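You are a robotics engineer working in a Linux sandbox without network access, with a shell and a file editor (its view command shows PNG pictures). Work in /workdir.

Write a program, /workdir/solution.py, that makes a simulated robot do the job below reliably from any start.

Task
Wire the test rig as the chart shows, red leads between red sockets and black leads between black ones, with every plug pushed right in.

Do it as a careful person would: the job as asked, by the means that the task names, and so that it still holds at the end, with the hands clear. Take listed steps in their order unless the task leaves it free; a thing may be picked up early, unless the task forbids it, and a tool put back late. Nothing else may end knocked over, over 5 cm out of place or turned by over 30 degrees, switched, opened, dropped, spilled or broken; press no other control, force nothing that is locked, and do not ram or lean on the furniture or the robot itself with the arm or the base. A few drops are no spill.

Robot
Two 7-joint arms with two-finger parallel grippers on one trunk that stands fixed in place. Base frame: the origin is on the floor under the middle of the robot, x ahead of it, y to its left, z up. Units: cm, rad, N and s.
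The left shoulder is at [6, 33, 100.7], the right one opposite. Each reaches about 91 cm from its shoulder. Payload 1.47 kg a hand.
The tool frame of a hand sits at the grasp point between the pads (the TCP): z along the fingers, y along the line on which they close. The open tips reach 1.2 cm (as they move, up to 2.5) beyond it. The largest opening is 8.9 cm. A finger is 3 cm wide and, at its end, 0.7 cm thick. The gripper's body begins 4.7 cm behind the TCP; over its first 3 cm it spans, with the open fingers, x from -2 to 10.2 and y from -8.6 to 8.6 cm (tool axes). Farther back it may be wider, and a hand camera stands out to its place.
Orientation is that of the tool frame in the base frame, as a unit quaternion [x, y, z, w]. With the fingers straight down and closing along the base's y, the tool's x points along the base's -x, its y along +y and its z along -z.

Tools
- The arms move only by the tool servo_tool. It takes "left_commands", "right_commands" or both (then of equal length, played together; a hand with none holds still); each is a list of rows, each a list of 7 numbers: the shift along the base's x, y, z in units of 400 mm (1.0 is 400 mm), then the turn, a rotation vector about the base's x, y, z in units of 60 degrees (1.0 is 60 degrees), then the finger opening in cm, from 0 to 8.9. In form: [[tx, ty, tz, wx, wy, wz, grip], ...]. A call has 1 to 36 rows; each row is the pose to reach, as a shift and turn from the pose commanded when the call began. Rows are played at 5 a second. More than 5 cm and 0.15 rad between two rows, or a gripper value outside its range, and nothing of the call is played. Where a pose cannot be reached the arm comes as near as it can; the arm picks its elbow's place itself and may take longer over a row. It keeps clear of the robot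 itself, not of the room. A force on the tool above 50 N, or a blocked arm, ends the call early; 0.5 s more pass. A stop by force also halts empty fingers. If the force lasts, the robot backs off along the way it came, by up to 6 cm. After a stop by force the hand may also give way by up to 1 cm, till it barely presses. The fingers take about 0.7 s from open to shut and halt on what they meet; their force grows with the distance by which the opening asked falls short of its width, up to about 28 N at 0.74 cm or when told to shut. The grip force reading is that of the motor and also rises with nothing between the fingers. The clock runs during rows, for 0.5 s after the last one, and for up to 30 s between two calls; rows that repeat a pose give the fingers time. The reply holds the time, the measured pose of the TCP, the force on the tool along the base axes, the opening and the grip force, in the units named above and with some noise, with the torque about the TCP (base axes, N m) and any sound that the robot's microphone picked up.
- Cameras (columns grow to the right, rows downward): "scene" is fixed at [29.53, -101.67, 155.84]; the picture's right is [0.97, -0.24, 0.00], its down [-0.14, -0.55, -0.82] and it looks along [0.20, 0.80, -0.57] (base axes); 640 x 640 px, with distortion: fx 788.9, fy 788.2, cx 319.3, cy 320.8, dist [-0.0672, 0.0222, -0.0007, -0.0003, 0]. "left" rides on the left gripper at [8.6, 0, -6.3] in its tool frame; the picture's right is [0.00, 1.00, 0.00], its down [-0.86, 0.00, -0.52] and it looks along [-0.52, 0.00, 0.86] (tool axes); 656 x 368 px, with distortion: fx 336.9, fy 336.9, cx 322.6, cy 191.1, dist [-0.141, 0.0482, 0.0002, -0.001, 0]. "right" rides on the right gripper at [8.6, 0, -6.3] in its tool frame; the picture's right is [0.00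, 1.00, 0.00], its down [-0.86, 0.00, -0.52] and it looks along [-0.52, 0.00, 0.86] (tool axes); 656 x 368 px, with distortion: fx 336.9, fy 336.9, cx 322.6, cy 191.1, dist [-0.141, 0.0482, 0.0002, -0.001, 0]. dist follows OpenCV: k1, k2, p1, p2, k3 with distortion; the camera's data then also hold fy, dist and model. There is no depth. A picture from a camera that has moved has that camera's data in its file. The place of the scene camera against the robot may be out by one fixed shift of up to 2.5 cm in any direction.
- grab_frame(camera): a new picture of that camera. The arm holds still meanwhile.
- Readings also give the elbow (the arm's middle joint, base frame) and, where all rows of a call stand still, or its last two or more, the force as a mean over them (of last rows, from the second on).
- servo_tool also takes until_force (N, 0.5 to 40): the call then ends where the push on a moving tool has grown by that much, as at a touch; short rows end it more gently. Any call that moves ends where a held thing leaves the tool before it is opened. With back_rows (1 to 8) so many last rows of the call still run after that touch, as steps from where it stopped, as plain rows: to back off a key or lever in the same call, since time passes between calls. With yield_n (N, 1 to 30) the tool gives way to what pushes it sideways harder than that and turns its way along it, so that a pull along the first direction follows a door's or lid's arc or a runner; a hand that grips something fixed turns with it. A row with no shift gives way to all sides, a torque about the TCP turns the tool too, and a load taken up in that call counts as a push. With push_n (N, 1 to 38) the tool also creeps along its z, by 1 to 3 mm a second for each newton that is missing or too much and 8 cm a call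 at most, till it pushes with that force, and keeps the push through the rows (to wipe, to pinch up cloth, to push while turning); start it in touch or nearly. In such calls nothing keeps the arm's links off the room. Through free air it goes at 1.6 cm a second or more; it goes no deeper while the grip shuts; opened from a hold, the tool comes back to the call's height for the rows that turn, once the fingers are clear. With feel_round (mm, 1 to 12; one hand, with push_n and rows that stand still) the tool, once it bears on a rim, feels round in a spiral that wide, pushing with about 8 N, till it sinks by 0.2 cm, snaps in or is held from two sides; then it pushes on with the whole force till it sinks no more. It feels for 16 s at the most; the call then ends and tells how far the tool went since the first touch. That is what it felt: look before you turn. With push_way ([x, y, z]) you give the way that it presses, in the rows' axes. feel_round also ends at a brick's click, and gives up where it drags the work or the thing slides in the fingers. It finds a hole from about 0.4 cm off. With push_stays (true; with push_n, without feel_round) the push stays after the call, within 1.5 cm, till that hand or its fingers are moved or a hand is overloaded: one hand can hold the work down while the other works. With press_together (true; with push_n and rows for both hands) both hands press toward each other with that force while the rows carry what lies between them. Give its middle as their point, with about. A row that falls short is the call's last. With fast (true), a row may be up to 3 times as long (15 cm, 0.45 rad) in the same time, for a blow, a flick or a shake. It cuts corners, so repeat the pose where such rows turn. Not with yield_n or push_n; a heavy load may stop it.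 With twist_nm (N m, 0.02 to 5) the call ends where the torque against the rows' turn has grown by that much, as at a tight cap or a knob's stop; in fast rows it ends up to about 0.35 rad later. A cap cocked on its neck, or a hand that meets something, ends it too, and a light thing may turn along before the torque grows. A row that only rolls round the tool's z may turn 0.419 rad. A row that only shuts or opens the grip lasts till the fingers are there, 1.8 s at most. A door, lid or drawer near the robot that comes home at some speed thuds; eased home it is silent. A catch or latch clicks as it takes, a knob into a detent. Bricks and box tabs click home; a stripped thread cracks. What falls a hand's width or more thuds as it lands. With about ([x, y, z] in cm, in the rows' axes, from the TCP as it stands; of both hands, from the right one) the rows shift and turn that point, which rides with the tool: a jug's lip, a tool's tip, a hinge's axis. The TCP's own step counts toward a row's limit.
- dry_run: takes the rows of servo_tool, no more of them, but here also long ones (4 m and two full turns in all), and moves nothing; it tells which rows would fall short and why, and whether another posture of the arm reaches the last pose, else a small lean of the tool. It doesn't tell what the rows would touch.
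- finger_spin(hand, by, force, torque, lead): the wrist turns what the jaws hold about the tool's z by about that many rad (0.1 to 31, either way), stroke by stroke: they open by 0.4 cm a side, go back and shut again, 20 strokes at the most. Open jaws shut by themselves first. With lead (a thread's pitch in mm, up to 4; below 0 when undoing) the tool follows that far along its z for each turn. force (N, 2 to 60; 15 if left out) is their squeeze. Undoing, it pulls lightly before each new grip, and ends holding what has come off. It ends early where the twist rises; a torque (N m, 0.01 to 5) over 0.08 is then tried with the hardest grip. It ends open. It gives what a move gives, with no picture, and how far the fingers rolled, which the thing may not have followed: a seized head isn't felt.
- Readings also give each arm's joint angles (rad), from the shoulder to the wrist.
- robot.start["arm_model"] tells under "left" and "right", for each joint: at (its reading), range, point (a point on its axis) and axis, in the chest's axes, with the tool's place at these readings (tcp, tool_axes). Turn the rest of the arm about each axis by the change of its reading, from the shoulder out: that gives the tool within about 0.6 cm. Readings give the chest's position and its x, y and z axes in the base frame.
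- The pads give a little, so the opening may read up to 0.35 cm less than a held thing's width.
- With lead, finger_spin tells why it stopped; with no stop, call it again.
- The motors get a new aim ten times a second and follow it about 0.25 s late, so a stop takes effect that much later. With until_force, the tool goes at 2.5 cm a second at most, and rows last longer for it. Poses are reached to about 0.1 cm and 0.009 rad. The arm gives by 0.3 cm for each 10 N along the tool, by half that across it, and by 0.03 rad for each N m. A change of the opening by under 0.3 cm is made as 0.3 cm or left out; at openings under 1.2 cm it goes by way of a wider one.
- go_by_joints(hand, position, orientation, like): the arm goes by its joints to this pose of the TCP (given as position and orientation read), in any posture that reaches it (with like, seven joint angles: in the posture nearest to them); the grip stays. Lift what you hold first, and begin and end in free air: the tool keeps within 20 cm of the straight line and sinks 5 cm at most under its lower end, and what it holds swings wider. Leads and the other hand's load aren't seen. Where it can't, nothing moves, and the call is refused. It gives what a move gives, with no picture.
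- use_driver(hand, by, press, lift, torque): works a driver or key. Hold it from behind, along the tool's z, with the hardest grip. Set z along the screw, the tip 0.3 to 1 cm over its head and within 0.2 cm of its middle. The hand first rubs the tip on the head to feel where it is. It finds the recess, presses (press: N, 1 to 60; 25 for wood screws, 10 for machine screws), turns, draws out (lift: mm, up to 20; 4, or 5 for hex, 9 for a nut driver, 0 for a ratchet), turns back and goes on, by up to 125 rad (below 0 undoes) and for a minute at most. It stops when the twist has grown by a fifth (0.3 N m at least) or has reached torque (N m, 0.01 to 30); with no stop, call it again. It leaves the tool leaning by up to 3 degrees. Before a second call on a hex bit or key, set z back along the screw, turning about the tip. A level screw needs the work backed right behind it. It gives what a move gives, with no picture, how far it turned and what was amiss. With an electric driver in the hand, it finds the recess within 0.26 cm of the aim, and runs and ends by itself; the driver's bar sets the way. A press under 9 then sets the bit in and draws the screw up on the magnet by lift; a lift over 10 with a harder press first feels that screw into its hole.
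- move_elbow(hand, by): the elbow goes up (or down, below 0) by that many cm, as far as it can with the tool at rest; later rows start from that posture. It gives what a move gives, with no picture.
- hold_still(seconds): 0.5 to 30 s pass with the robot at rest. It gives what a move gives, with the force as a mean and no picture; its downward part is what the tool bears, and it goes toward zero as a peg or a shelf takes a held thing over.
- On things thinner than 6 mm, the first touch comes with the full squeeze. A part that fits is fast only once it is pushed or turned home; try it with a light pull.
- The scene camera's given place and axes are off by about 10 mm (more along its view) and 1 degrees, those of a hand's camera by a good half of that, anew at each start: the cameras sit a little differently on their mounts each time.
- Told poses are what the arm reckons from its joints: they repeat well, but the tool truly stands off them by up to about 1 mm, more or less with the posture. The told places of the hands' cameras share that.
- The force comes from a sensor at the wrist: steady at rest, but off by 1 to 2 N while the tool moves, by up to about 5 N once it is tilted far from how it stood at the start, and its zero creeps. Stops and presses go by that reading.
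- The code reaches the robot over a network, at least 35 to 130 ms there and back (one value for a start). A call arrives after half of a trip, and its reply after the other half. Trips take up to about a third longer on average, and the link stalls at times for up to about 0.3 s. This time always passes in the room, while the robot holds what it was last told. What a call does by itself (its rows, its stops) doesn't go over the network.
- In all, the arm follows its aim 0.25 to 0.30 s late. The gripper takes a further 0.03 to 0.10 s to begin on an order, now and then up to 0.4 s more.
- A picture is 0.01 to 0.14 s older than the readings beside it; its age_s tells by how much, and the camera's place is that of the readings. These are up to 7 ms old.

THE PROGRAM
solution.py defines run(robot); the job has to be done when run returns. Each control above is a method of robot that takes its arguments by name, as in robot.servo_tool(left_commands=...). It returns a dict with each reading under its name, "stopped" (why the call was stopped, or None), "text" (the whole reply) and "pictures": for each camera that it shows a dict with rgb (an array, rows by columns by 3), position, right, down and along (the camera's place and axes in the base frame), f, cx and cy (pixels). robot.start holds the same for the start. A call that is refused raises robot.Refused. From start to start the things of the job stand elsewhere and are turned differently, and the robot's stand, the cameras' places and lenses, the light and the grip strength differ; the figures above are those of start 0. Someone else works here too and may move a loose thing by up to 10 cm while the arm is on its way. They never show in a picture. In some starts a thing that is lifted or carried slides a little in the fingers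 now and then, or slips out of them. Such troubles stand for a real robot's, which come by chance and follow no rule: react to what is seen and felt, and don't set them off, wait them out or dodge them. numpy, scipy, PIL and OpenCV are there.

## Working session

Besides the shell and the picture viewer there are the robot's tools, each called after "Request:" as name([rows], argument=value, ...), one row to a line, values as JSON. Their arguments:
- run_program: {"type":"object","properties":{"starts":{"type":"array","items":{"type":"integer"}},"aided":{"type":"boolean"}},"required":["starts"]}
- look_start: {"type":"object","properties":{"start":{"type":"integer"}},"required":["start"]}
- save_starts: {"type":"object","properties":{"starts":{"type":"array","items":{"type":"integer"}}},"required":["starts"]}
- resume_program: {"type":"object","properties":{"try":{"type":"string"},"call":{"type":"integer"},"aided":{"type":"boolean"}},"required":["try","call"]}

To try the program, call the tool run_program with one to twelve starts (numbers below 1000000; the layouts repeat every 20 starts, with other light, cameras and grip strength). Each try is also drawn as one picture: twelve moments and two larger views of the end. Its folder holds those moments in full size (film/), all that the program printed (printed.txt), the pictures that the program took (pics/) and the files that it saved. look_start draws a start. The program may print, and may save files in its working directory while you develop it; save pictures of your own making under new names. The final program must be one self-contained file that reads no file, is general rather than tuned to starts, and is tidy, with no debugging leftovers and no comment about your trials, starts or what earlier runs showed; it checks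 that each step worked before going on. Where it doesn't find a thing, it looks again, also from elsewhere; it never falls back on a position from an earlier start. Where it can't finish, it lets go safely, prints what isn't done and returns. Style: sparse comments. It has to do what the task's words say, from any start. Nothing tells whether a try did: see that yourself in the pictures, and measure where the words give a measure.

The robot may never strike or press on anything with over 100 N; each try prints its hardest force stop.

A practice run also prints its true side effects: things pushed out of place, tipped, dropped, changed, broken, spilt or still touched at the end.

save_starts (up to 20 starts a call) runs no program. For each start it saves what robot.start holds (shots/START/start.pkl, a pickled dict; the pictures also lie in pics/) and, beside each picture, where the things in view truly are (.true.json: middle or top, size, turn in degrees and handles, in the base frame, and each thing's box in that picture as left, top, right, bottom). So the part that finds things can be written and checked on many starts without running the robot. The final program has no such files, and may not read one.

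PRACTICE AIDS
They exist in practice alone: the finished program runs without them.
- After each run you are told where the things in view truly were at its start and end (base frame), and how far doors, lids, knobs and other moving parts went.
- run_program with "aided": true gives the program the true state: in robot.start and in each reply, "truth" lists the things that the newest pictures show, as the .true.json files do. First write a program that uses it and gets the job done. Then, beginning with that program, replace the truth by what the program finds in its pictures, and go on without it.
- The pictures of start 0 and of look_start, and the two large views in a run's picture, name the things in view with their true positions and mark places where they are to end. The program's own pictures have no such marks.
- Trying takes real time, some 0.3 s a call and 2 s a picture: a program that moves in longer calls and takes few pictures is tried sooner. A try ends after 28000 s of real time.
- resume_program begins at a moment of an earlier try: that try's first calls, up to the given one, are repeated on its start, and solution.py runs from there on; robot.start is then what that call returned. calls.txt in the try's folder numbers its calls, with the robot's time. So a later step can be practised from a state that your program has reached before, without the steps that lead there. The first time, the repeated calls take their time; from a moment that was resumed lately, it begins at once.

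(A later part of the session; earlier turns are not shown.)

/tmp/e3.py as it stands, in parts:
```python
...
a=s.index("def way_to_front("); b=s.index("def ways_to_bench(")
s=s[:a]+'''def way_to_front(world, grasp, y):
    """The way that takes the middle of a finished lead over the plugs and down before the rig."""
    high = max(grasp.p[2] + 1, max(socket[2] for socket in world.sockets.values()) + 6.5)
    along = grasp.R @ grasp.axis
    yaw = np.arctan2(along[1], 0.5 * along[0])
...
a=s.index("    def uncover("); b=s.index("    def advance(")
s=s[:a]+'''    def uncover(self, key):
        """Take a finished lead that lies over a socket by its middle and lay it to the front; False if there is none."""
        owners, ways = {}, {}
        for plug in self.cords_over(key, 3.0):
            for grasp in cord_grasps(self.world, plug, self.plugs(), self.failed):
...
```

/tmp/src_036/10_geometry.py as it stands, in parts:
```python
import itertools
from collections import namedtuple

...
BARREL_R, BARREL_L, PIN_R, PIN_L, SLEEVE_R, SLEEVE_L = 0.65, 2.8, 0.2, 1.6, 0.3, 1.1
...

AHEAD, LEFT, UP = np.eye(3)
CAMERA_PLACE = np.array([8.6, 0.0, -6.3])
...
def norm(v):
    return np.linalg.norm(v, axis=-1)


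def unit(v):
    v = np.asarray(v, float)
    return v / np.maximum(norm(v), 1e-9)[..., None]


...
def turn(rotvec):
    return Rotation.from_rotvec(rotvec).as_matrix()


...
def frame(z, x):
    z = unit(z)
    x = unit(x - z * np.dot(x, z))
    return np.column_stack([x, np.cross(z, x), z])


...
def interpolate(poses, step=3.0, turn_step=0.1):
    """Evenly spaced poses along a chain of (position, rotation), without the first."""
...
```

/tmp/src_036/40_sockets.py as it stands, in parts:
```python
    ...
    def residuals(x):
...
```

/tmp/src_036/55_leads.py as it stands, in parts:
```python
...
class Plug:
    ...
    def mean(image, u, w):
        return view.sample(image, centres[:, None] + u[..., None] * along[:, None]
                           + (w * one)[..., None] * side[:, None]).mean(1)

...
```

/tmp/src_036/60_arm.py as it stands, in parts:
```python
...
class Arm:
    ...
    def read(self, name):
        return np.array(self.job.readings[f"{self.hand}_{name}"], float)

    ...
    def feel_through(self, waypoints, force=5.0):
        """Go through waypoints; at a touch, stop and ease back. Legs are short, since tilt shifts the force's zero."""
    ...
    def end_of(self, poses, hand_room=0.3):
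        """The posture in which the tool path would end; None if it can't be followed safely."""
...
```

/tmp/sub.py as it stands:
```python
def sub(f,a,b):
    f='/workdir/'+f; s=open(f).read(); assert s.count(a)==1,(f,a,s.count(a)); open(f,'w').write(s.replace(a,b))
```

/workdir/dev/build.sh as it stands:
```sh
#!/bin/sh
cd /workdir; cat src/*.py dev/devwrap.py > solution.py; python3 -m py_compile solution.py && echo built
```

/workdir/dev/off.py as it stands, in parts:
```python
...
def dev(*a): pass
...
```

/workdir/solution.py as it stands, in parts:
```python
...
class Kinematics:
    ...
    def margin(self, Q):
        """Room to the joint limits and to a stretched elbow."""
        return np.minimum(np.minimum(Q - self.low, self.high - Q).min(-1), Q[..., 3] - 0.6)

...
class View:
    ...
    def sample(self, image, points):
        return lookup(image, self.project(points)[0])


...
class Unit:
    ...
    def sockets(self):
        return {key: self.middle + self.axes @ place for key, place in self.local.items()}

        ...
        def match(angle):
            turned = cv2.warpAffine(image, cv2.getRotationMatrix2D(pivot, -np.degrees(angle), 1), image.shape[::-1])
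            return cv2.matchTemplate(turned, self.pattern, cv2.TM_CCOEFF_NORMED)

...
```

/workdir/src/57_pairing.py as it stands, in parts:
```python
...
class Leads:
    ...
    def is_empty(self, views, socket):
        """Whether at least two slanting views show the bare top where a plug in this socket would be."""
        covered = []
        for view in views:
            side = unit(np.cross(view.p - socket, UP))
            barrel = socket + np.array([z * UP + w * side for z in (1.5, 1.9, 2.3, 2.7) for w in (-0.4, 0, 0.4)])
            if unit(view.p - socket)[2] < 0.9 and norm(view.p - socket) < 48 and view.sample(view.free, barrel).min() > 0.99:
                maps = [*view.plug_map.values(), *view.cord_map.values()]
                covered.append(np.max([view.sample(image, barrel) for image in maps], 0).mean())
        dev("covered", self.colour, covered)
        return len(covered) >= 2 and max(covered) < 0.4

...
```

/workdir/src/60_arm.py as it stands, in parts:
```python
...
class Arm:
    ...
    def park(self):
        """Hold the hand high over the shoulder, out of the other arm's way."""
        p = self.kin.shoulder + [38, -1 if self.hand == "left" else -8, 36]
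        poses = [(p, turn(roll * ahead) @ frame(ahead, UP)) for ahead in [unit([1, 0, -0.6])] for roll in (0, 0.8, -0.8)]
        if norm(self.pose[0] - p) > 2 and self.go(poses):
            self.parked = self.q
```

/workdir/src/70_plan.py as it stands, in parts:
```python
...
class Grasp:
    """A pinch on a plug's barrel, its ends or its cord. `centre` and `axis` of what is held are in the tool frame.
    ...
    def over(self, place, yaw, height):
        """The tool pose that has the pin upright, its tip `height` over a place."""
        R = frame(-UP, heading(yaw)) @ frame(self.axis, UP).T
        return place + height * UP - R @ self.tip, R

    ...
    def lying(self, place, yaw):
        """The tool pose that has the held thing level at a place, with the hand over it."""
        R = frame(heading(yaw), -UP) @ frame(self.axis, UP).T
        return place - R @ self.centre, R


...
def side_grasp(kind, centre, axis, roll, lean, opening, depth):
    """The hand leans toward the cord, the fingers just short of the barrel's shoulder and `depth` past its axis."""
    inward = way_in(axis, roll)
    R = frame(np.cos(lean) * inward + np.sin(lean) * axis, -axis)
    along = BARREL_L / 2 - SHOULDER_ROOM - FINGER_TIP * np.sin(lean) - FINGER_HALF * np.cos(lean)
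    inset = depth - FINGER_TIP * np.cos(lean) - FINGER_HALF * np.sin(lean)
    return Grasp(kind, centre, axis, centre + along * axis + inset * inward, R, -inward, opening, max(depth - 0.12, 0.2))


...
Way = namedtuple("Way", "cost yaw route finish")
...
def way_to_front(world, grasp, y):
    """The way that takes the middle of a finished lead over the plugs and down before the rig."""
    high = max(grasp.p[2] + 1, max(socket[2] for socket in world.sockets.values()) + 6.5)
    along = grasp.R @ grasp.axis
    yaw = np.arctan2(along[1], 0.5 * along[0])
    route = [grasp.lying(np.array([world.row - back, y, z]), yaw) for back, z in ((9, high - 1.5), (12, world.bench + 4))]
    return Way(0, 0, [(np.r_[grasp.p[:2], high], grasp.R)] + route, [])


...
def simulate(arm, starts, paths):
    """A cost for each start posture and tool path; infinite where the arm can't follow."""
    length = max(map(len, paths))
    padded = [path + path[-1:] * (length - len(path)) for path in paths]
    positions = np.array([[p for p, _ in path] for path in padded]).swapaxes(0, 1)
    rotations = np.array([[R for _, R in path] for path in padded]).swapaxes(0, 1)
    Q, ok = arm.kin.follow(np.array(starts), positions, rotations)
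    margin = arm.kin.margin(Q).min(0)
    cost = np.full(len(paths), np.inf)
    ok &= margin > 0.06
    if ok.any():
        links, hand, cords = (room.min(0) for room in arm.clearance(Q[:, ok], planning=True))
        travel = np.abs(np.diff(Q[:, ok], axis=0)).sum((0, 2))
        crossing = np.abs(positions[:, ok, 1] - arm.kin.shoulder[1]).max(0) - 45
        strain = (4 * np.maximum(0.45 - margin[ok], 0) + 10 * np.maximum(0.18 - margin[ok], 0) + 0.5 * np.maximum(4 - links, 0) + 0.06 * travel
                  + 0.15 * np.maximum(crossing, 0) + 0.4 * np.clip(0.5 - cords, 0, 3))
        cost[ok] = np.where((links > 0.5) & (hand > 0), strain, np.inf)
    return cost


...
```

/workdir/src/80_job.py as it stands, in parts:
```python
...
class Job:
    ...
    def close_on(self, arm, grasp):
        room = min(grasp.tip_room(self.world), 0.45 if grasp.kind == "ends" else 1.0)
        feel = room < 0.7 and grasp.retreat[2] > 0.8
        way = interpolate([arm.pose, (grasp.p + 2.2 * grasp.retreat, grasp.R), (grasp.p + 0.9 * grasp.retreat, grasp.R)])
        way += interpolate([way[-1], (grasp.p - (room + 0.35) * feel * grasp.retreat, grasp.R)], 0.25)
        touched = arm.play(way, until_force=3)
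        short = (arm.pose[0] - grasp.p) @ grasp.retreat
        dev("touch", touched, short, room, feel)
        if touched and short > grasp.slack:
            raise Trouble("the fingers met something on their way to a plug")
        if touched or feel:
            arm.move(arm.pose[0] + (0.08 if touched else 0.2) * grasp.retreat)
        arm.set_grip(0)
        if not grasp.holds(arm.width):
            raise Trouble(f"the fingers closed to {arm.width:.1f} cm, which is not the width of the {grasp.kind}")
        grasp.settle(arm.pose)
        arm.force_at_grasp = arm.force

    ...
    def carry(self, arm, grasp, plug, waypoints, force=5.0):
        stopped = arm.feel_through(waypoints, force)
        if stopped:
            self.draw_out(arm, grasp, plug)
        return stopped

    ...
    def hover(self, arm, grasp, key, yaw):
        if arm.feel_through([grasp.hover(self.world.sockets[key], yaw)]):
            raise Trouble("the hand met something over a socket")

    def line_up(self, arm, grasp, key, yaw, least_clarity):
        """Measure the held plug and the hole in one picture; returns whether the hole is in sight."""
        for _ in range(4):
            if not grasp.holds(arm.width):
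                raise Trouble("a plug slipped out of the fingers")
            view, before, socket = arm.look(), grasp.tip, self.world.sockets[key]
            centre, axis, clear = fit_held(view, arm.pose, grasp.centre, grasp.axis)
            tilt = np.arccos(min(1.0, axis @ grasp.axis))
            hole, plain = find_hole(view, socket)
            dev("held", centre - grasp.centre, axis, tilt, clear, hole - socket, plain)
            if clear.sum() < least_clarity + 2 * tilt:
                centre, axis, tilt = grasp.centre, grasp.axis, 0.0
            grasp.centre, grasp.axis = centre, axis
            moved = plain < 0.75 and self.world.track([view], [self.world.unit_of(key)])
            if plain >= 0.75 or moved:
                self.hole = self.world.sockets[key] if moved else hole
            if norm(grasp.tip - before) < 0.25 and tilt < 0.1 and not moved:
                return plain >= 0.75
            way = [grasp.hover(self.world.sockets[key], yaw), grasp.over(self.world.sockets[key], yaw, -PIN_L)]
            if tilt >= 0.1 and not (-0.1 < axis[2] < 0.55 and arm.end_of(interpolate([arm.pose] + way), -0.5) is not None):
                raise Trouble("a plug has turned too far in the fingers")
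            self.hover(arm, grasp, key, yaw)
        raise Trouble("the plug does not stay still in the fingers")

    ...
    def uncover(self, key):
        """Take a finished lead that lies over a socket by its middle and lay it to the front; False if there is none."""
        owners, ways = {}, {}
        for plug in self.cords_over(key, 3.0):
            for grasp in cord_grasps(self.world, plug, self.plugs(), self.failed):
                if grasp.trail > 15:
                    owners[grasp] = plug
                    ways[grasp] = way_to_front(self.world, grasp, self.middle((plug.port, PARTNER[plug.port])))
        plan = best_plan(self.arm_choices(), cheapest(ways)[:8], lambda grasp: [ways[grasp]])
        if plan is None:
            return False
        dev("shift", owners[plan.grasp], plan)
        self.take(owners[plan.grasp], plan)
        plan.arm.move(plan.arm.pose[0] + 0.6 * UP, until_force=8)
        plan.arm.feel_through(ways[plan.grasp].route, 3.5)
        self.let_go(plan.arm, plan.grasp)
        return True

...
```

```bash
cd /workdir; sed -n 40,90p src/10_geometry.py; cat src/20_kinematics.py; sed -n 1,52p src/30_camera.py; sed -n 70,85p src/30_camera.py; cat src/40_sockets.py; sed -n 134,181p src/50_world.py
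```

```text
def turn(rotvec):
    return Rotation.from_rotvec(rotvec).as_matrix()


def turn_between(R0, R1):
    """The rotation vector that takes R0 to R1."""
    M = R1 @ np.swapaxes(R0, -1, -2)
    sine = 0.5 * np.stack([M[..., 2, 1] - M[..., 1, 2], M[..., 0, 2] - M[..., 2, 0], M[..., 1, 0] - M[..., 0, 1]], -1)
    angle = np.arctan2(norm(sine), 0.5 * (np.trace(M, axis1=-2, axis2=-1) - 1))
    if np.any(angle > 3.1):
        return Rotation.from_matrix(M).as_rotvec()
    return sine / np.sinc(angle / np.pi)[..., None]


def frame(z, x):
    z = unit(z)
    x = unit(x - z * np.dot(x, z))
    return np.column_stack([x, np.cross(z, x), z])


def across(axis):
    """Two unit vectors square to each axis."""
    helper = np.where(np.abs(axis[..., 2:]) < 0.9, UP, AHEAD)
    u = unit(np.cross(axis, helper))
    return u, np.cross(axis, u)


def box_distance(points, low, high):
    d = np.maximum(np.asarray(low) - points, points - np.asarray(high))
    return norm(np.maximum(d, 0)) + np.minimum(d.max(-1), 0)


def segment_distance(points, a, b):
    t = np.clip((points - a) @ (b - a) / max(np.dot(b - a, b - a), 1e-9), 0, 1)
    return norm(points - a - t[..., None] * (b - a))


def interpolate(poses, step=3.0, turn_step=0.1):
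    """Evenly spaced poses along a chain of (position, rotation), without the first."""
    out = []
    for (p0, R0), (p1, R1) in zip(poses[:-1], poses[1:]):
        w = turn_between(R0, R1)
        n = int(max(1, np.ceil(norm(p1 - p0) / step), np.ceil(norm(w) / turn_step)))
        f = np.arange(1, n + 1)[:, None] / n
        out += zip(p0 + f * (p1 - p0), turn(f * w) @ R0)
    return out


# ---------------------------------------------------------------- arm model

# Spheres (x, y, z, radius) that wrap the hand, in the tool frame; a finger's y counts from its pad.
BODY_BALLS = np.array(
    [[0, 0, -15, 4.2], [0, 1.6, -11, 3.4], [0, -1.6, -11, 3.4], [8.8, 0, -7.5, 2.0], [5.6, 0, -10.2, 0.9]]
    + [[0.3, y, -7, 2.5] for y in (-2.5, 0, 2.5)] + [[x, y, -5.5, 0.9] for x in (-1.3, 1.8) for y in (-4, 4)]
    + [[-4.2, y, z, 1.4] for y in (-0.6, 0.6) for z in (-8.7, -10.5)])
FINGER_BALLS = np.array(
    [[0, 4.1, -4.2, 0.9], [0, 3.5, -5.6, 0.9], [0, 0.7, -0.4, 0.7], [0, 0.7, 1.1, 0.7]]
    + [[x, y, z, 0.75] for x in (-0.6, 0.6) for y, z in ((3.0, -3.3), (2.0, -2.6), (1.05, -1.8))]
    + [[x, 0.35, z, 0.35] for x in (-1.15, 1.15) for z in (-0.7, 0.75, FINGER_TIP - 0.35)])
ARM_RADII = np.array([6.5, 6.5, 5.5, 5.5, 5.5, 5.0, 5.0, 5.0, 4.8, 4.4, 4.4, 4.4, 4.4, 4.4])
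LINKS = len(ARM_RADII)


def hand_balls(opening):
    finger = FINGER_BALLS + [0, opening / 2, 0, 0]
    return np.r_[BODY_BALLS, finger, finger * [1, -1, 1, 1]]


BALL_RADII = np.r_[ARM_RADII, hand_balls(0)[:, 3]]


class Kinematics:
    def __init__(self, model, chest):
        self.at = np.array(model["at"])
        self.low, self.high = np.array(model["range"]).T
        self.points = np.array(model["point"]) + chest
        self.axes = unit(model["axis"])
        self.tcp = np.array(model["tcp"]) + chest
        self.tool = frame(np.array(model["tool_axes"][2]), np.array(model["tool_axes"][0]))
        self.skew = np.array([np.cross(np.eye(3), a) for a in self.axes])
        self.shoulder = self.points[0]
        self.sense = np.sign(self.axes[0, 2])

    def forward(self, Q):
        Q = np.atleast_2d(Q) - self.at
        R, t = np.tile(np.eye(3), (len(Q), 1, 1)), np.zeros((len(Q), 3))
        points, axes = np.empty((len(Q), 7, 3)), np.empty((len(Q), 7, 3))
        for i, K in enumerate(self.skew):
            points[:, i], axes[:, i] = R @ self.points[i] + t, R @ self.axes[i]
            angle = Q[:, i, None, None]
            R = R @ (np.eye(3) + np.sin(angle) * K + (1 - np.cos(angle)) * (K @ K))
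            t = points[:, i] - R @ self.points[i]
        return R @ self.tcp + t, R @ self.tool, points, axes

    def step(self, Q, p, R, damping=1e-5):
        """The least joint motion toward a pose, as the controller makes it, and the pose error."""
        p0, R0, points, axes = self.forward(Q)
        J = np.concatenate([np.cross(axes, p0[:, None] - points) / 50, axes], 2)
        error = np.c_[(p - p0) / 50, turn_between(R0, R)]
        normal = np.swapaxes(J, 1, 2) @ J + damping * np.eye(6)
        return (J @ np.linalg.solve(normal, error[..., None]))[..., 0], norm(error)

    def solve(self, seeds, p, R, margin=0.2):
        """Postures that reach the pose, one from each seed, and which of them succeeded."""
        Q = np.array(seeds, float)
        for i in range(45):
            dq, error = self.step(Q, p, R, 1e-2 if i < 12 else 1e-4)
            dq *= np.minimum(1, 0.4 / np.maximum(np.abs(dq).max(1), 1e-9))[:, None]
            Q = np.clip(Q + dq, self.low + margin, self.high - margin)
        return Q, error < 1e-3

    def follow(self, Q, positions, rotations):
        """Joint paths for tool paths, indexed by step and then by candidate."""
        path, ok = [], np.ones(len(Q), bool)
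        for p, R in zip(positions, rotations):
            before = Q
            for _ in range(3):
                dq, error = self.step(Q, p, R)
                Q = Q + np.clip(dq, -0.3, 0.3)
            ok &= (error < 5e-3) & (np.abs(Q - before).max(1) < 0.4)
            path.append(Q)
        return np.array(path), ok

    def margin(self, Q):
        """Room to the joint limits and to a stretched elbow."""
        return np.minimum(np.minimum(Q - self.low, self.high - Q).min(-1), Q[..., 3] - 0.6)

    def seeds(self, p):
        yaw = np.arctan2(p[1] - self.shoulder[1], p[0] - self.shoulder[0])
        wrists = [(0, 0.8, 0), (0, 0.8, 2), (0, 0.8, -2), (0, -0.8, 0), (2, 1, -2), (-2, 1, 2)]
        mirror = np.array([self.sense, 1, self.sense, 1, self.sense, 1, self.sense])
        return mirror * np.array([[yaw + swing, lean, -0.8 * swing, 2.0, *wrist] for wrist in wrists
                                  for swing, lean in ((0, 0.3), (0.7, 0.7), (-0.7, 0.7), (1.3, 0.5), (-1.3, 0.5))])

    def balls(self, Q, opening):
        """Centres of the spheres (BALL_RADII) that wrap the arm and the hand."""
        p, R, points, axes = self.forward(Q)
        upper, elbow, wrist = points[:, 2], points[:, 3], points[:, 4]
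        fore, neck = axes[:, 4] * self.sense, p - 24.7 * R[:, :, 2]
        arm = [0.5 * (upper + self.shoulder), 0.8 * upper + 0.2 * self.shoulder,
               elbow + 7.5 * axes[:, 3], elbow - 3 * axes[:, 3],
               wrist - 28 * fore + 5 * axes[:, 3], wrist - 26 * fore, wrist - 20 * fore, wrist - 14 * fore,
               wrist - 7 * fore, wrist, wrist + 4 * axes[:, 5], wrist - 4 * axes[:, 5],
               neck, neck + 5 * R[:, :, 2]]
        hand = p[:, None] + hand_balls(opening)[:, :3] @ np.swapaxes(R, 1, 2)
        return np.concatenate([np.stack(arm, 1), hand], 1)


# ---------------------------------------------------------------- pictures

class View:
    """One picture. `mount` is the camera's correction (shift, turn), shared by all its pictures."""

    def __init__(self, picture, mount, hand, opening):
        self.rgb = np.ascontiguousarray(picture["rgb"])
        self.told_p = np.array(picture["position"], float)
        self.told_R = frame(np.array(picture["along"], float), np.array(picture["right"], float))
        self.focal = np.array([picture["f"], picture.get("fy", picture["f"])], float)
        self.centre = np.array([picture["cx"], picture["cy"]], float)
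        self.dist = np.array(picture.get("dist", np.zeros(5)), float)
        self.mount, self.hand = mount, hand
        self.place(mount)
        self.free = 1 - self.finger_mask(opening).astype(np.float32)

    def finger_mask(self, opening):
        mask = np.zeros(self.rgb.shape[:2], np.uint8)
        tip = FINGER_TIP - 1.3 * (opening / WIDE) ** 3
        sections = ((tip + 0.15, 0.8), (tip - 0.6, 1.4), (tip - 5, 1.9))
        for side in (-1, 1):
            corners = np.array([[x, side * (opening / 2 + y), z] for x in (-1.65, 0, 1.65)
                                for z, thick in sections for y in (-0.15, thick)])
            uv = self.project((corners - CAMERA_PLACE) @ CAMERA_AXES @ self.told_R.T + self.told_p)[0]
            cv2.fillConvexPoly(mask, cv2.convexHull(uv[uv[:, 0] > -900].astype(np.int32)), 1)
        return mask

    def place(self, mount):
        self.p = self.told_p + self.told_R @ mount[:3]
        self.R = self.told_R @ turn(mount[3:])

    def project(self, points):
        """Pixels and depths; points out of the lens's field land far outside the picture."""
        c = (points - self.p) @ self.R
        depth = np.maximum(c[..., 2], 1e-3)
        x, y = c[..., 0] / depth, c[..., 1] / depth
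        r2 = x * x + y * y
        k1, k2, p1, p2, k3 = self.dist
        gain = 1 + r2 * (k1 + r2 * (k2 + r2 * k3))
        uv = np.stack([x * gain + 2 * p1 * x * y + p2 * (r2 + 2 * x * x),
                       y * gain + p1 * (r2 + 2 * y * y) + 2 * p2 * x * y], -1) * self.focal + self.centre
        return np.where((r2 < 2.5)[..., None], uv, -999.0), depth

    def rays(self, uv):
        K = np.array([[self.focal[0], 0, self.centre[0]], [0, self.focal[1], self.centre[1]], [0, 0, 1]])
        xy = cv2.undistortPointsIter(np.asarray(uv, float).reshape(-1, 1, 2), K, self.dist, None, None,
                                     (cv2.TERM_CRITERIA_COUNT, 20, 0)).reshape(-1, 2)
        return unit(np.c_[xy, np.ones(len(xy))] @ self.R.T)

    def at_height(self, uv, z):
        rays = self.rays(uv)
        return self.p + rays * ((z - self.p[2]) / rays[:, 2:])


def level_grid(x0, x1, y0, y1, z, cell):
    x, y = np.meshgrid(np.arange(x0, x1, cell), np.arange(y0, y1, cell), indexing="ij")
    return np.stack([x, y, np.full(x.shape, float(z))], -1)


def triangulate(origins, rays):
    M = np.eye(3) - rays[:, :, None] * rays[:, None, :]
    return np.linalg.solve(M.sum(0) + 1e-9 * np.eye(3), (M @ origins[..., None]).sum(0)[:, 0])


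def redness(rgb):
    return (rgb[..., 0] - np.maximum(rgb[..., 1], rgb[..., 2])) / (rgb[..., 0] + rgb[..., 1] + 12)


# ---------------------------------------------------------------- sockets

def fit_disc(view, guess, least=0.6):
    """The pixel at the middle of a socket's disc near `guess`, from its rim; None if unclear."""
    angles = np.linspace(0, 2 * np.pi, 48, endpoint=False)
    spokes = np.c_[np.cos(angles), np.sin(angles), 0 * angles]
    radii = np.arange(0.5, 1.42, 0.02)
    green = np.ascontiguousarray(view.rgb[..., 1]).astype(np.float32)
    centre = np.array(guess, float)
    for _ in range(3):
        uv = view.project(centre + spokes[:, None] * radii[:, None])[0]
        profile = lookup(green, uv)
        slope = ndimage.gaussian_filter1d(profile, 3, axis=1, order=1, mode="nearest")
        peak = slope.argmax(1)
        weight = np.maximum(slope - 0.5 * slope.max(1, keepdims=True), 0)
        weight *= np.abs(np.arange(len(radii)) - peak[:, None]) < 8
        rim = (weight * radii).sum(1) / (weight.sum(1) + 1e-6)
        rows = np.arange(len(angles))
        inner, outer = profile[rows, np.maximum(peak - 9, 0)], profile[rows, np.minimum(peak + 9, len(radii) - 1)]
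        good = view.inside(uv).all(1) & (outer > 1.35 * inner + 6) & (peak > 2) & (peak < len(radii) - 3)
        if good.mean() < least:
            return None
        xy = spokes[good, :2] * rim[good, None]
        fit = least_squares(lambda c: norm(xy - c[:2]) - c[2], [0, 0, SOCKET_R], loss="cauchy", f_scale=0.02)
        centre[:2] += fit.x[:2]
    if (np.abs(fit.fun) < 0.05).sum() < least * len(angles) or abs(fit.x[2] / SOCKET_R - 1) > 0.22:
        return None
    return view.project(centre)[0]


def find_pairs(view, z):
    """Pixels of (red, black) socket pairs, for box tops near height z."""
    cell = 0.12
    grid = level_grid(view.p[0] - 30, view.p[0] + 50, view.p[1] - 45, view.p[1] + 45, z, cell)
    flat = view.sample(view.rgb, grid).astype(np.float32)
    r = np.hypot(*np.mgrid[-11:12, -11:12]) * cell
    pattern = np.clip((r - SOCKET_R) / 0.2 + 0.5, 0, 1).astype(np.float32)
    match = np.pad(cv2.matchTemplate(np.ascontiguousarray(flat[..., 1]), pattern, cv2.TM_CCOEFF_NORMED), 11)
    found = {colour: [] for colour in COLOURS}
    for i, j in np.argwhere((match > 0.7) & (match == ndimage.maximum_filter(match, 11))):
        patch = flat[i - 11:i + 12, j - 11:j + 12]
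        if patch[..., 1].std() < 6:
            continue
        pixel = fit_disc(view, grid[i, j], 0.75)
        if pixel is not None:
            tint = redness(patch[(r > 0.5) & (r < 0.75)].mean(0)) - redness(patch[r > 1.1].mean(0))
            found["red" if tint > 0.17 else "black"].append((pixel, view.at_height(pixel, z)[0]))
    return [np.array([red[0], black[0]]) for red in found["red"] for black in found["black"]
            if abs(norm(red[1] - black[1]) / PAIR_GAP - 1) < 0.2 and unit(red[1] - black[1])[1] > 0.8]


def match_pairs(views, z):
    """Socket pairs seen in at least two views, as (places, sightings), from left to right."""
    groups = []
    for view in views:
        if not hasattr(view, "pairs"):
            view.pairs = find_pairs(view, z)
        for pixels in view.pairs:
            middle = view.at_height(pixels, z).mean(0)
            group = next((g for g in groups if norm(g[0] - middle) < 4.2), None)
            if group is None:
                groups.append((middle, [(view, pixels)]))
            else:
                group[1].append((view, pixels))
    pairs = []
    for _, seen in groups:
        origins = np.array([view.p for view, _ in seen])
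        if norm(origins - origins[0]).max() > 6:
            rays = np.array([view.rays(pixels) for view, pixels in seen])
            places = np.array([triangulate(origins, rays[:, k]) for k in range(2)])
            if abs(places[:, 2].mean() - z) < 5 and abs(norm((places[0] - places[1])[:2]) - PAIR_GAP) < 0.45:
                pairs.append((places, seen))
    return sorted(pairs, key=lambda pair: -pair[0][0, 1])


def adjust(sockets, sightings, mounts):
    """Refine the sockets' places and the hand cameras' mounts together, in place."""
    keys = list(sockets)
    views = list({id(view): view for view, _, _ in sightings}.values())
    seen = [[(keys.index(key), pixel) for v, key, pixel in sightings if v is view] for view in views]
    seen = [(np.array([k for k, _ in s]), np.array([pixel for _, pixel in s])) for s in seen]
    spread = np.tile([0.4, 0.4, 0.5, 0.01, 0.01, 0.01], 2)
    known = np.array([sockets[key] for key in keys])

    def residuals(x):
        places = x[12:].reshape(-1, 3)
        out = [x[:12] / spread * 0.03, (places - known).ravel() * 0.01, (places[::2, 2] - places[1::2, 2])]
        for view, (index, pixels) in zip(views, seen):
            view.place(x[:6] if view.hand == "left" else x[6:12])
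            uv, depth = view.project(places[index])
            out.append(((uv - pixels) * depth[:, None] / view.focal).ravel())
        return np.concatenate(out)

    fit = least_squares(residuals, np.r_[mounts["left"], mounts["right"], known.ravel()],
                        loss="soft_l1", f_scale=0.08, x_scale="jac", max_nfev=40)
    mounts["left"][:], mounts["right"][:] = fit.x[:6], fit.x[6:12]
    sockets.update(zip(keys, fit.x[12:].reshape(-1, 3)))
    return float(np.sqrt(np.mean(residuals(fit.x)[12 + known.size:] ** 2)))



    def dark_sides(self, view):
        """The pixels that show the black sides of the amplifier and the crossover."""
        mask = np.zeros(view.rgb.shape[:2], np.uint8)
        steps = np.linspace(0, 1, 12)[:, None]
        for box in self.units[:2]:
            (x0, y0, z0), (x1, y1, _) = box.low, box.high
            rim = box.middle + np.array([[x0, y0, 0], [x0, y1, 0], [x1, y1, 0], [x1, y0, 0]]) @ box.axes.T
            for a, b in zip(rim, np.roll(rim, -1, 0)):
                if np.dot(np.cross(UP, b - a), view.p - a) > -3:
                    top = a + steps * (b - a)
                    uv = view.project(np.array([top, top + z0 * UP]))[0]
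                    for i in range(len(steps) - 1):
                        quad = np.r_[uv[0, i:i + 2], uv[1, i:i + 2][::-1]]
                        if quad.min() > -900:
                            cv2.fillPoly(mask, [quad.round().astype(np.int32)], 1)
        return mask

    def hidden(self, eye, points):
        """Whether a unit stands between the eye and each point."""
        out = np.zeros(points.shape[:-1], bool)
        for box in self.units:
            o, d = (eye - box.middle) @ box.axes, (points - eye) @ box.axes
            d = np.where(np.abs(d) < 1e-6, 1e-6, d)
            t0, t1 = (box.low - o) / d, (box.high - 0.25 - o) / d
            enter = np.minimum(t0, t1).max(-1)
            out |= (enter < np.maximum(t0, t1).min(-1)) & (enter > 0) & (enter < 1)
        return out


def find_wall(views, world):
    """Where the bench's wood gives way to the wall at its left end."""
    out = world.sockets["OUT", "red"]
    cell, start = 0.25, out[1] + 8
    grid = level_grid(out[0] - 21, out[0] - 7, start, start + 24, world.bench, cell)
    edges = []
    for view in views:
        seen = view.sample(view.free, grid) > 0.99
        rgb = view.sample(view.rgb, grid).astype(float) + 8
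        warmth = np.ma.median(np.ma.array(np.log(rgb[..., 0] / rgb[..., 2]), mask=~seen), 0).filled(0)
        steps = [(np.median(warmth[i - 10:i]) - np.median(warmth[i:i + 10]) + warmth[i - 1] - warmth[i + 1])
                 * (seen[:, i - 10:i + 10].mean(0).min() > 0.4) for i in range(10, len(warmth) - 10)]
        if max(steps) > 0.15:
            edges.append(start + cell * (10 + int(np.argmax(steps))))
    return float(np.median(edges)) if edges else None
```

```bash
cd /workdir; sed -n 1,18p src/55_leads.py; sed -n 35,99p src/55_leads.py; sed -n 129,258p src/55_leads.py; awk 'length>120{print FILENAME":"FNR": "length}' src/*.py; python -m pyflakes --version 2>&1 | head -1
```

```text
# ---------------------------------------------------------------- plugs and leads

CORD_LENGTH, CORD_STEP = 40.0, 0.8


class Plug:
    def __init__(self, colour, centre, axis, score=1.0):
        self.colour, self.centre, self.axis, self.score = colour, centre, axis, score
        self.port, self.mate, self.surety, self.cord, self.under = None, None, 0.0, None, set()

    @property
    def tail(self):
        return self.centre - self.axis * (BARREL_L / 2 + SLEEVE_L)

    @property
    def tip(self):
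        return self.centre + self.axis * (BARREL_L / 2 + PIN_L)


def disc(radius):
    size = 2 * int(round(radius)) + 1
    return cv2.getStructuringElement(cv2.MORPH_ELLIPSE, (size, size))


def add_maps(view, world):
    """How red, black and golden each pixel is, and where each colour could be told at all."""
    if hasattr(view, "cord_map"):
        return
    rgb = cv2.GaussianBlur(view.rgb.astype(np.float32), (0, 0), 0.7)
    scale = view.scale = view.focal[0] * abs(view.R[2, 2]) ** 0.5 / (view.p[2] - world.bench - 1)
    tint = redness(rgb)
    red = np.clip((tint - np.clip(np.median(tint), 0, 0.12) - 0.08) / 0.24, 0, 1)
    level = np.log(rgb.max(-1) + 10)
    around = cv2.morphologyEx(cv2.GaussianBlur(level, (0, 0), 1), cv2.MORPH_CLOSE, disc(1.5 * scale))
    not_red = 1 - np.clip(2 * red, 0, 1)
    black = np.clip((around - level - 0.15) / 0.6, 0, 1) * not_red
    matt = cv2.morphologyEx(level, cv2.MORPH_OPEN, disc(max(1, 0.17 * scale)))
    solid = np.clip((around - matt - 0.2) / 0.45, 0, 1) * not_red
    yellow = (rgb[..., 1] - rgb[..., 2]) / (rgb[..., 1] + rgb[..., 2] + 16)
    gold = np.clip((yellow - cv2.morphologyEx(yellow, cv2.MORPH_OPEN, disc(0.6 * scale)) - 0.03) / 0.12, 0, 1)
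    lit = np.clip((around - np.percentile(around, 60) + 1.15) / 0.3, 0, 1).astype(np.float32)
    lit = cv2.erode(lit, disc(0.15 * scale))
    view.cord_map = {"red": cv2.GaussianBlur(red, (0, 0), 0.09 * scale),
                     "black": cv2.GaussianBlur(black, (0, 0), 0.09 * scale)}
    view.plug_map = {"red": cv2.GaussianBlur(np.clip(1.3 * red, 0, 1), (0, 0), 0.07 * scale),
                     "black": cv2.GaussianBlur(solid, (0, 0), 0.07 * scale)}
    view.thick_map = {c: cv2.GaussianBlur(view.plug_map[c], (0, 0), 0.45 * scale) for c in COLOURS}
    view.gold_map = cv2.GaussianBlur(gold * not_red, (0, 0), 0.08 * scale)
    clear = 1 - cv2.dilate(world.dark_sides(view), disc(0.2 * scale)).astype(np.float32)
    view.open_map = {"red": view.free, "black": view.free * clear * np.maximum(lit, np.clip(2 * black, 0, 1))}


def visibility(view, world, colour, points):
    return view.sample(view.open_map[colour], points) * ~world.hidden(view.p, points)


def plug_fit(view, colour, centres, axes, band):
    """How well plugs at these poses explain the picture, about 1 at best."""
    ray = unit(centres - view.p)
    slant = np.abs((ray * axes).sum(-1, keepdims=True))
    side = unit(np.cross(ray, axes))
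    along = np.cross(side, ray)
    upright = np.sqrt(1 - np.minimum(slant, 1) ** 2)
    half = BARREL_L / 2 * upright
    end = half + 0.75 * BARREL_R * slant
    one = np.ones_like(half)

    def mean(image, u, w):
        return view.sample(image, centres[:, None] + u[..., None] * along[:, None]
                           + (w * one)[..., None] * side[:, None]).mean(1)

    image = view.plug_map[colour]
    flank_u, flank_w = half * np.repeat([-0.85, -0.4, 0, 0.4, 0.85], 2), np.tile([-1, 1], 5)
    flanks = mean(image, flank_u, flank_w * (BARREL_R - band)) - mean(image, flank_u, flank_w * (BARREL_R + band))
    nose_w, back_w = np.array([-0.4, 0.4]), np.array([-0.5, 0.5])
    nose = mean(image, np.tile(end - band, 2), nose_w) - mean(image, np.tile(end + band, 2), nose_w * 1.15)
    back = mean(image, np.tile(band - end, 2), back_w) - mean(image, np.tile(-end - band, 2), back_w * 1.2)
    sleeve = mean(image, -half - upright * np.array([0.5, 1.0, 1.5]), np.zeros(3))
    pin_u = half + upright * np.array([0.5, 0.8, 1.1, 1.4])
    pin = mean(view.gold_map, pin_u, np.zeros(4)) - 0.4 * mean(image, pin_u, np.zeros(4))
    return 0.45 * flanks + 0.15 * nose + 0.1 * back + 0.12 * sleeve + 0.25 * pin


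def plug_seeds(views, world, colour):
    """Places where the views agree on something as thick as a barrel."""
    row = np.array(list(world.sockets.values()))
    heights = world.bench + np.arange(0.6, 13, 0.3)
    seeds = []
    for view in views:
        thick = view.thick_map[colour] * view.open_map[colour]
        peaks = np.argwhere((thick > 0.52) & (thick == ndimage.maximum_filter(thick, int(1.5 * view.scale))))
        if not len(peaks):
            continue
        rays = view.rays(peaks[:, ::-1])
        rays = rays[rays[:, 2] < -0.4]
        points = view.p + rays[:, None] * ((heights - view.p[2]) / rays[:, 2:])[..., None]
        others = [v for v in views if v is not view]
        seen = np.array([visibility(v, world, colour, points) for v in others])
        value = np.array([v.sample(v.thick_map[colour], points) for v in others])
        agree = (seen * value).sum(0) / (seen.sum(0) + 0.25) - 0.004 * (heights - world.bench)
        x, y, gap = points[..., 0], points[..., 1], world.rig_distance(points)
        agree[(gap < 0.35) | ((gap > 9) & (heights > world.bench + 4)) | (y > world.wall - 1)
              | (y < row[:, 1].min() - 16) | (x > world.chart_x - 2) | (x < world.front - 7)] = 0
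        seeds += [(agree[i].max(), points[i, agree[i].argmax()]) for i in range(len(points))]
    places = []
    for strength, place in sorted(seeds, key=lambda seed: -seed[0]):
        near_socket = (norm((row - place)[:, :2]) < 1.1) & (place[2] - row[:, 2] < 0.5)
        seated = any(segment_distance(place, s, s + 3.5 * UP) < 1.3 for s in world.plugged)
        if strength > 0.42 and not near_socket.any() and not seated and all(norm(place - p) > 1.1 for p in places):
            places.append(place)
    return places


def thickness(views, world, colour, place):
    """How much of a barrel the views that see a place find there, up to 1; None if too few of them see it."""
    seen = np.array([visibility(view, world, colour, place[None])[0] for view in views])
    value = np.array([view.sample(view.thick_map[colour], place[None])[0] for view in views])
    return seen @ value / seen.sum() if seen.sum() > 1.5 else None


def believable(world, plugs):
    """Those of the fitted plugs that could be where they seem to be, each once and the clearest first."""
    kept = []
    for plug in sorted((plug for plug in plugs if plug and plug.score > 0.5), key=lambda plug: -plug.score):
        socket, gaps = world.socket_under(plug), world.rig_distance(np.array([plug.tail, plug.centre, plug.tip]))
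        if socket is not None:
            plug.centre, plug.axis = np.r_[socket[:2], plug.centre[2]], -UP
        elif (gaps < [-0.1, 0.3, -0.4]).any() or (gaps[1] > 9 and plug.centre[2] > world.bench + 2.4):
            continue
        if (all(norm(plug.centre - s - 1.4 * UP) > 1.3 for s in world.plugged)
                and all(segment_distance(plug.centre, k.tail, k.tip) > 1.05 for k in kept)):
            kept.append(plug)
    return kept


def find_plugs(views, world, colour):
    """Loose plugs of one colour, the clearest first."""
    plugs = believable(world, [fit_plug(views, world, colour, place) for place in plug_seeds(views, world, colour)])
    # Two plugs that touch make one blot in the pictures.
    for plug, side, along in itertools.product(list(plugs), (1.4, -1.4), (0, 1.2, -1.2)):
        place = plug.centre + side * unit(np.cross(plug.axis, UP)) + along * plug.axis
        if (abs(plug.axis[2]) < 0.5 and all(segment_distance(place, k.tail, k.tip) > 1.05 for k in plugs)
                and (thickness(views, world, colour, place) or 0) > 0.55):
            twins = [fit_plug(views, world, colour, place, sense * plug.axis, 0.3) for sense in (1, -1)]
            plugs = believable(world, plugs + twins)
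    return plugs


def evidence(views, world, colour, points):
    """What the views say for a cord at these points; below 0 they speak against it, or can't tell."""
    seen = np.array([visibility(view, world, colour, points) for view in views])
    value = np.array([view.sample(view.cord_map[colour], points) for view in views])
    return ((seen * value).sum(0) + 0.3) / (seen.sum(0) + 0.9) - 0.42


def sure_part(views, world, colour, path):
    """A path up to the first long stretch that the views do not bear out."""
    weak = np.r_[evidence(views, world, colour, path) < 0.1, [True] * 5]
    return path[:max(1, np.argmax(np.convolve(weak, np.ones(5), "valid") == 5))]


def trace(views, world, start, ends, width=320):
    """Follow the cord from a plug. Returns the best (score, path) to each end reached, and the best open path."""
    colour, shortest = start.colour, CORD_LENGTH - (9 if start.port else 4)
    cone = np.array([(0, 0)] + [(a, b + a * 9) for a in (0.11, 0.25, 0.45, 0.8, 1.25)
                                for b in np.arange(8) * np.pi / 4])
    bend, spin = cone.T
    paths, heads, totals = start.tail[None, None], -start.axis[None], np.zeros(1)
    arrivals, open_best = {}, (-np.inf, None)
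    for n in range(1, int((CORD_LENGTH + 3.5) / CORD_STEP) + 1):
        u, v = across(heads)
        ways = (heads[:, None] * np.cos(bend)[:, None] + np.sin(bend)[:, None]
                * (u[:, None] * np.cos(spin)[:, None] + v[:, None] * np.sin(spin)[:, None]))
        points = paths[:, -1, None] + CORD_STEP * ways
        gain = evidence(views, world, colour, points)
        buried = np.maximum(0.12 - np.minimum(points[..., 2] - world.bench + 3 * (points[..., 0] < world.front),
                                              world.rig_distance(points)), 0)
        # A cord turns in a tight hairpin over a seated plug.
        stiffness = np.full((len(paths), 1), 1.6)
        for place in world.plugged:
            stiffness[norm(paths[:, -1] - place - 6.5 * UP) < 3.5] = 0.5
        bending = np.minimum(stiffness * bend ** 2, 0.55 * bend)
        height = points[..., 2] - world.bench
        score = totals[:, None] + gain - bending - 2 * buried - np.clip(0.03 * (height - 1), 0, 0.06) - 0.5 * (height > 19)
        order = np.argsort(-score.ravel())[:8 * width]
        parent, child = np.divmod(order, len(cone))
        points, ways, score = points[parent, child], ways[parent, child], score[parent, child]
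        if n > 4:
            earlier = paths[parent, :-3]
            gaps = norm(earlier - points[:, None])
            nearest = gaps.argmin(1)
            tangent = unit(paths[parent, nearest + 1] - paths[parent, nearest])
            score -= 0.9 * (gaps.min(1) < 0.55) * (np.abs((tangent * ways).sum(1)) > 0.85)
        order = np.argsort(-score)
        cells = np.c_[np.round(points[order] / [0.25, 0.25, 0.35]), np.round(ways[order] * 2.5)]
        order = order[np.sort(np.unique(cells, axis=0, return_index=True)[1])]
        # No one place may fill the beam, or a fork's other branch is lost.
        zone = np.unique(np.round(points[order] / 2.0), axis=0, return_inverse=True)[1].ravel()
        rank = np.array([np.cumsum(zone == z) * (zone == z) for z in range(zone.max() + 1)]).sum(0)
        order = order[rank <= 28][:width]
        paths = np.concatenate([paths[parent[order]], points[order, None]], 1)
        heads, totals = ways[order], score[order]
        if totals[0] > open_best[0]:
            open_best = (totals[0], paths[0])
        if n * CORD_STEP >= shortest:
            for end in ends:
                miss = norm(paths[:, -1] - end.tail)
                fit = np.where((miss < 1.1) & (heads @ end.axis > 0.5), totals / n - 0.02 * miss, -np.inf)
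                if fit.max() > arrivals.get(end, (-np.inf,))[0]:
                    arrivals[end] = (float(fit.max()), paths[fit.argmax()])
    return arrivals, sure_part(views, world, colour, open_best[1])


src/55_leads.py:229: 123
src/57_pairing.py:87: 125
src/60_arm.py:248: 121
src/70_plan.py:91: 121
src/70_plan.py:293: 122
src/70_plan.py:378: 143
src/80_job.py:143: 121
src/80_job.py:267: 123
src/80_job.py:414: 121
python3.13: No module named pyflakes
```

```bash
cd /workdir; cat > /tmp/e6.py <<'E'
exec(open('/tmp/sub.py').read())
sub('src/10_geometry.py','import itertools\n','''"""Wires the loudspeaker test rig with its six banana leads.

The hand cameras find the sockets, plugs and cords. Each plug is taken by its barrel, measured in the fingers,
and pushed into its socket until it snaps in. After every step the bench is looked at anew.
"""
import itertools
''')
sub('src/10_geometry.py','AHEAD, LEFT, UP = np.eye(3)','AHEAD, UP = np.array([1.0, 0.0, 0.0]), np.array([0.0, 0.0, 1.0])')
sub('src/40_sockets.py','''    return float(np.sqrt(np.mean(residuals(fit.x)[12 + known.size:] ** 2)))
''','')
sub('src/55_leads.py','''        height = points[..., 2] - world.bench
        score = totals[:, None] + gain - bending - 2 * buried - np.clip(0.03 * (height - 1), 0, 0.06) - 0.5 * (height > 19)
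''','''        height = points[..., 2] - world.bench
        aloft = np.clip(0.03 * (height - 1), 0, 0.06) + 0.5 * (height > 19)
        score = totals[:, None] + gain - bending - 2 * buried - aloft
''')
sub('src/57_pairing.py','''            if unit(view.p - socket)[2] < 0.9 and norm(view.p - socket) < 48 and view.sample(view.free, barrel).min() > 0.99:
''','''            slanting = unit(view.p - socket)[2] < 0.9 and norm(view.p - socket) < 48
            if slanting and view.sample(view.free, barrel).min() > 0.99:
''')
sub('src/60_arm.py','''        poses = [(p, turn(roll * ahead) @ frame(ahead, UP)) for ahead in [unit([1, 0, -0.6])] for roll in (0, 0.8, -0.8)]
''','''        forward = unit([1, 0, -0.6])
        poses = [(p, turn(roll * forward) @ frame(forward, UP)) for roll in (0, 0.8, -0.8)]
''')
sub('src/70_plan.py','''    return Grasp(kind, centre, axis, centre + along * axis + inset * inward, R, -inward, opening, max(depth - 0.12, 0.2))
''','''    p = centre + along * axis + inset * inward
    return Grasp(kind, centre, axis, p, R, -inward, opening, max(depth - 0.12, 0.2))
''')
sub('src/70_plan.py','''    route = [grasp.lying(np.array([world.row - back, y, z]), yaw) for back, z in ((9, high - 1.5), (12, world.bench + 4))]
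    return Way(0, 0, [(np.r_[grasp.p[:2], high], grasp.R)] + route, [])
''','''    places = np.array([[world.row - 9, y, high - 1.5], [world.row - 12, y, world.bench + 4]])
    return Way(0, 0, [(np.r_[grasp.p[:2], high], grasp.R)] + [grasp.lying(place, yaw) for place in places], [])
''')
sub('src/70_plan.py','''        strain = (4 * np.maximum(0.45 - margin[ok], 0) + 10 * np.maximum(0.18 - margin[ok], 0) + 0.5 * np.maximum(4 - links, 0) + 0.06 * travel
                  + 0.15 * np.maximum(crossing, 0) + 0.4 * np.clip(0.5 - cords, 0, 3))
''','''        strain = (4 * np.maximum(0.45 - margin[ok], 0) + 10 * np.maximum(0.18 - margin[ok], 0)
                  + 0.5 * np.maximum(4 - links, 0) + 0.4 * np.clip(0.5 - cords, 0, 3)
                  + 0.06 * travel + 0.15 * np.maximum(crossing, 0))
''')
f='src/80_job.py'
sub(f,'''        way = interpolate([arm.pose, (grasp.p + 2.2 * grasp.retreat, grasp.R), (grasp.p + 0.9 * grasp.retreat, grasp.R)])
''','''        way = interpolate([arm.pose] + [(grasp.p + gap * grasp.retreat, grasp.R) for gap in (2.2, 0.9)])
''')
sub(f,'''            way = [grasp.hover(self.world.sockets[key], yaw), grasp.over(self.world.sockets[key], yaw, -PIN_L)]
            if tilt >= 0.1 and not (-0.1 < axis[2] < 0.55 and arm.end_of(interpolate([arm.pose] + way), -0.5) is not None):
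''','''            way = interpolate([arm.pose, grasp.hover(self.hole, yaw), grasp.over(self.hole, yaw, -PIN_L)])
            if tilt >= 0.1 and not (-0.1 < axis[2] < 0.55 and arm.end_of(way, -0.5) is not None):
''')
sub(f,'''        """Take a finished lead that lies over a socket by its middle and lay it to the front; False if there is none."""''','''        """Lay a finished lead that lies over a socket to the front; False if there is none that can be taken."""''')
sub(f,'''        stopped = arm.feel_through(waypoints, force)
        if stopped:
            self.draw_out''','''        stopped = arm.feel_through(waypoints, force)
        if stopped:
            self.draw_out''')
E
python /tmp/e6.py; cat > dev/final.py <<'E'
import glob,re,ast,collections
parts=[open(f).read().strip('\n') for f in sorted(glob.glob('/workdir/src/*.py'))]
s='\n\n\n'.join(parts)+'\n'
s=''.join(l for l in s.splitlines(True) if not re.match(r'\s*dev\(',l))
assert 'dev(' not in s
open('/workdir/solution.py','w').write(s)
t=ast.parse(s)
names=collections.Counter(re.findall(r'[A-Za-z_]\w*',s))
print('lines',s.count('\n'),'long',[i+1 for i,l in enumerate(s.splitlines()) if len(l)>120])
defs=[n.name for n in ast.walk(t) if isinstance(n,(ast.FunctionDef,ast.ClassDef))]+[n.id for n in ast.walk(t) if isinstance(n,ast.Name) and isinstance(n.ctx,ast.Store)]+[n.attr for n in ast.walk(t) if isinstance(n,ast.Attribute) and isinstance(n.ctx,ast.Store)]
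print('used once',sorted({d for d in defs if names[d]==1}))
for fn in ast.walk(t):
    if isinstance(fn,ast.FunctionDef):
        st={n.id for n in ast.walk(fn) if isinstance(n,ast.Name) and isinstance(n.ctx,ast.Store)}|{a.arg for a in fn.args.args}
        ld={n.id for n in ast.walk(fn) if isinstance(n,ast.Name) and isinstance(n.ctx,ast.Load)}
        if st-ld-{'_','self'}: print('unused in',fn.name,st-ld-{'_','self'})
E
python dev/final.py; grep -n "LEFT\b" src/*.py dev/off.py | head -3
```

```text
lines 2256 long []
used once ['run']
```

```bash
cd /workdir; cp -r src /tmp/src_039; sh dev/build.sh
```

```text
built
```

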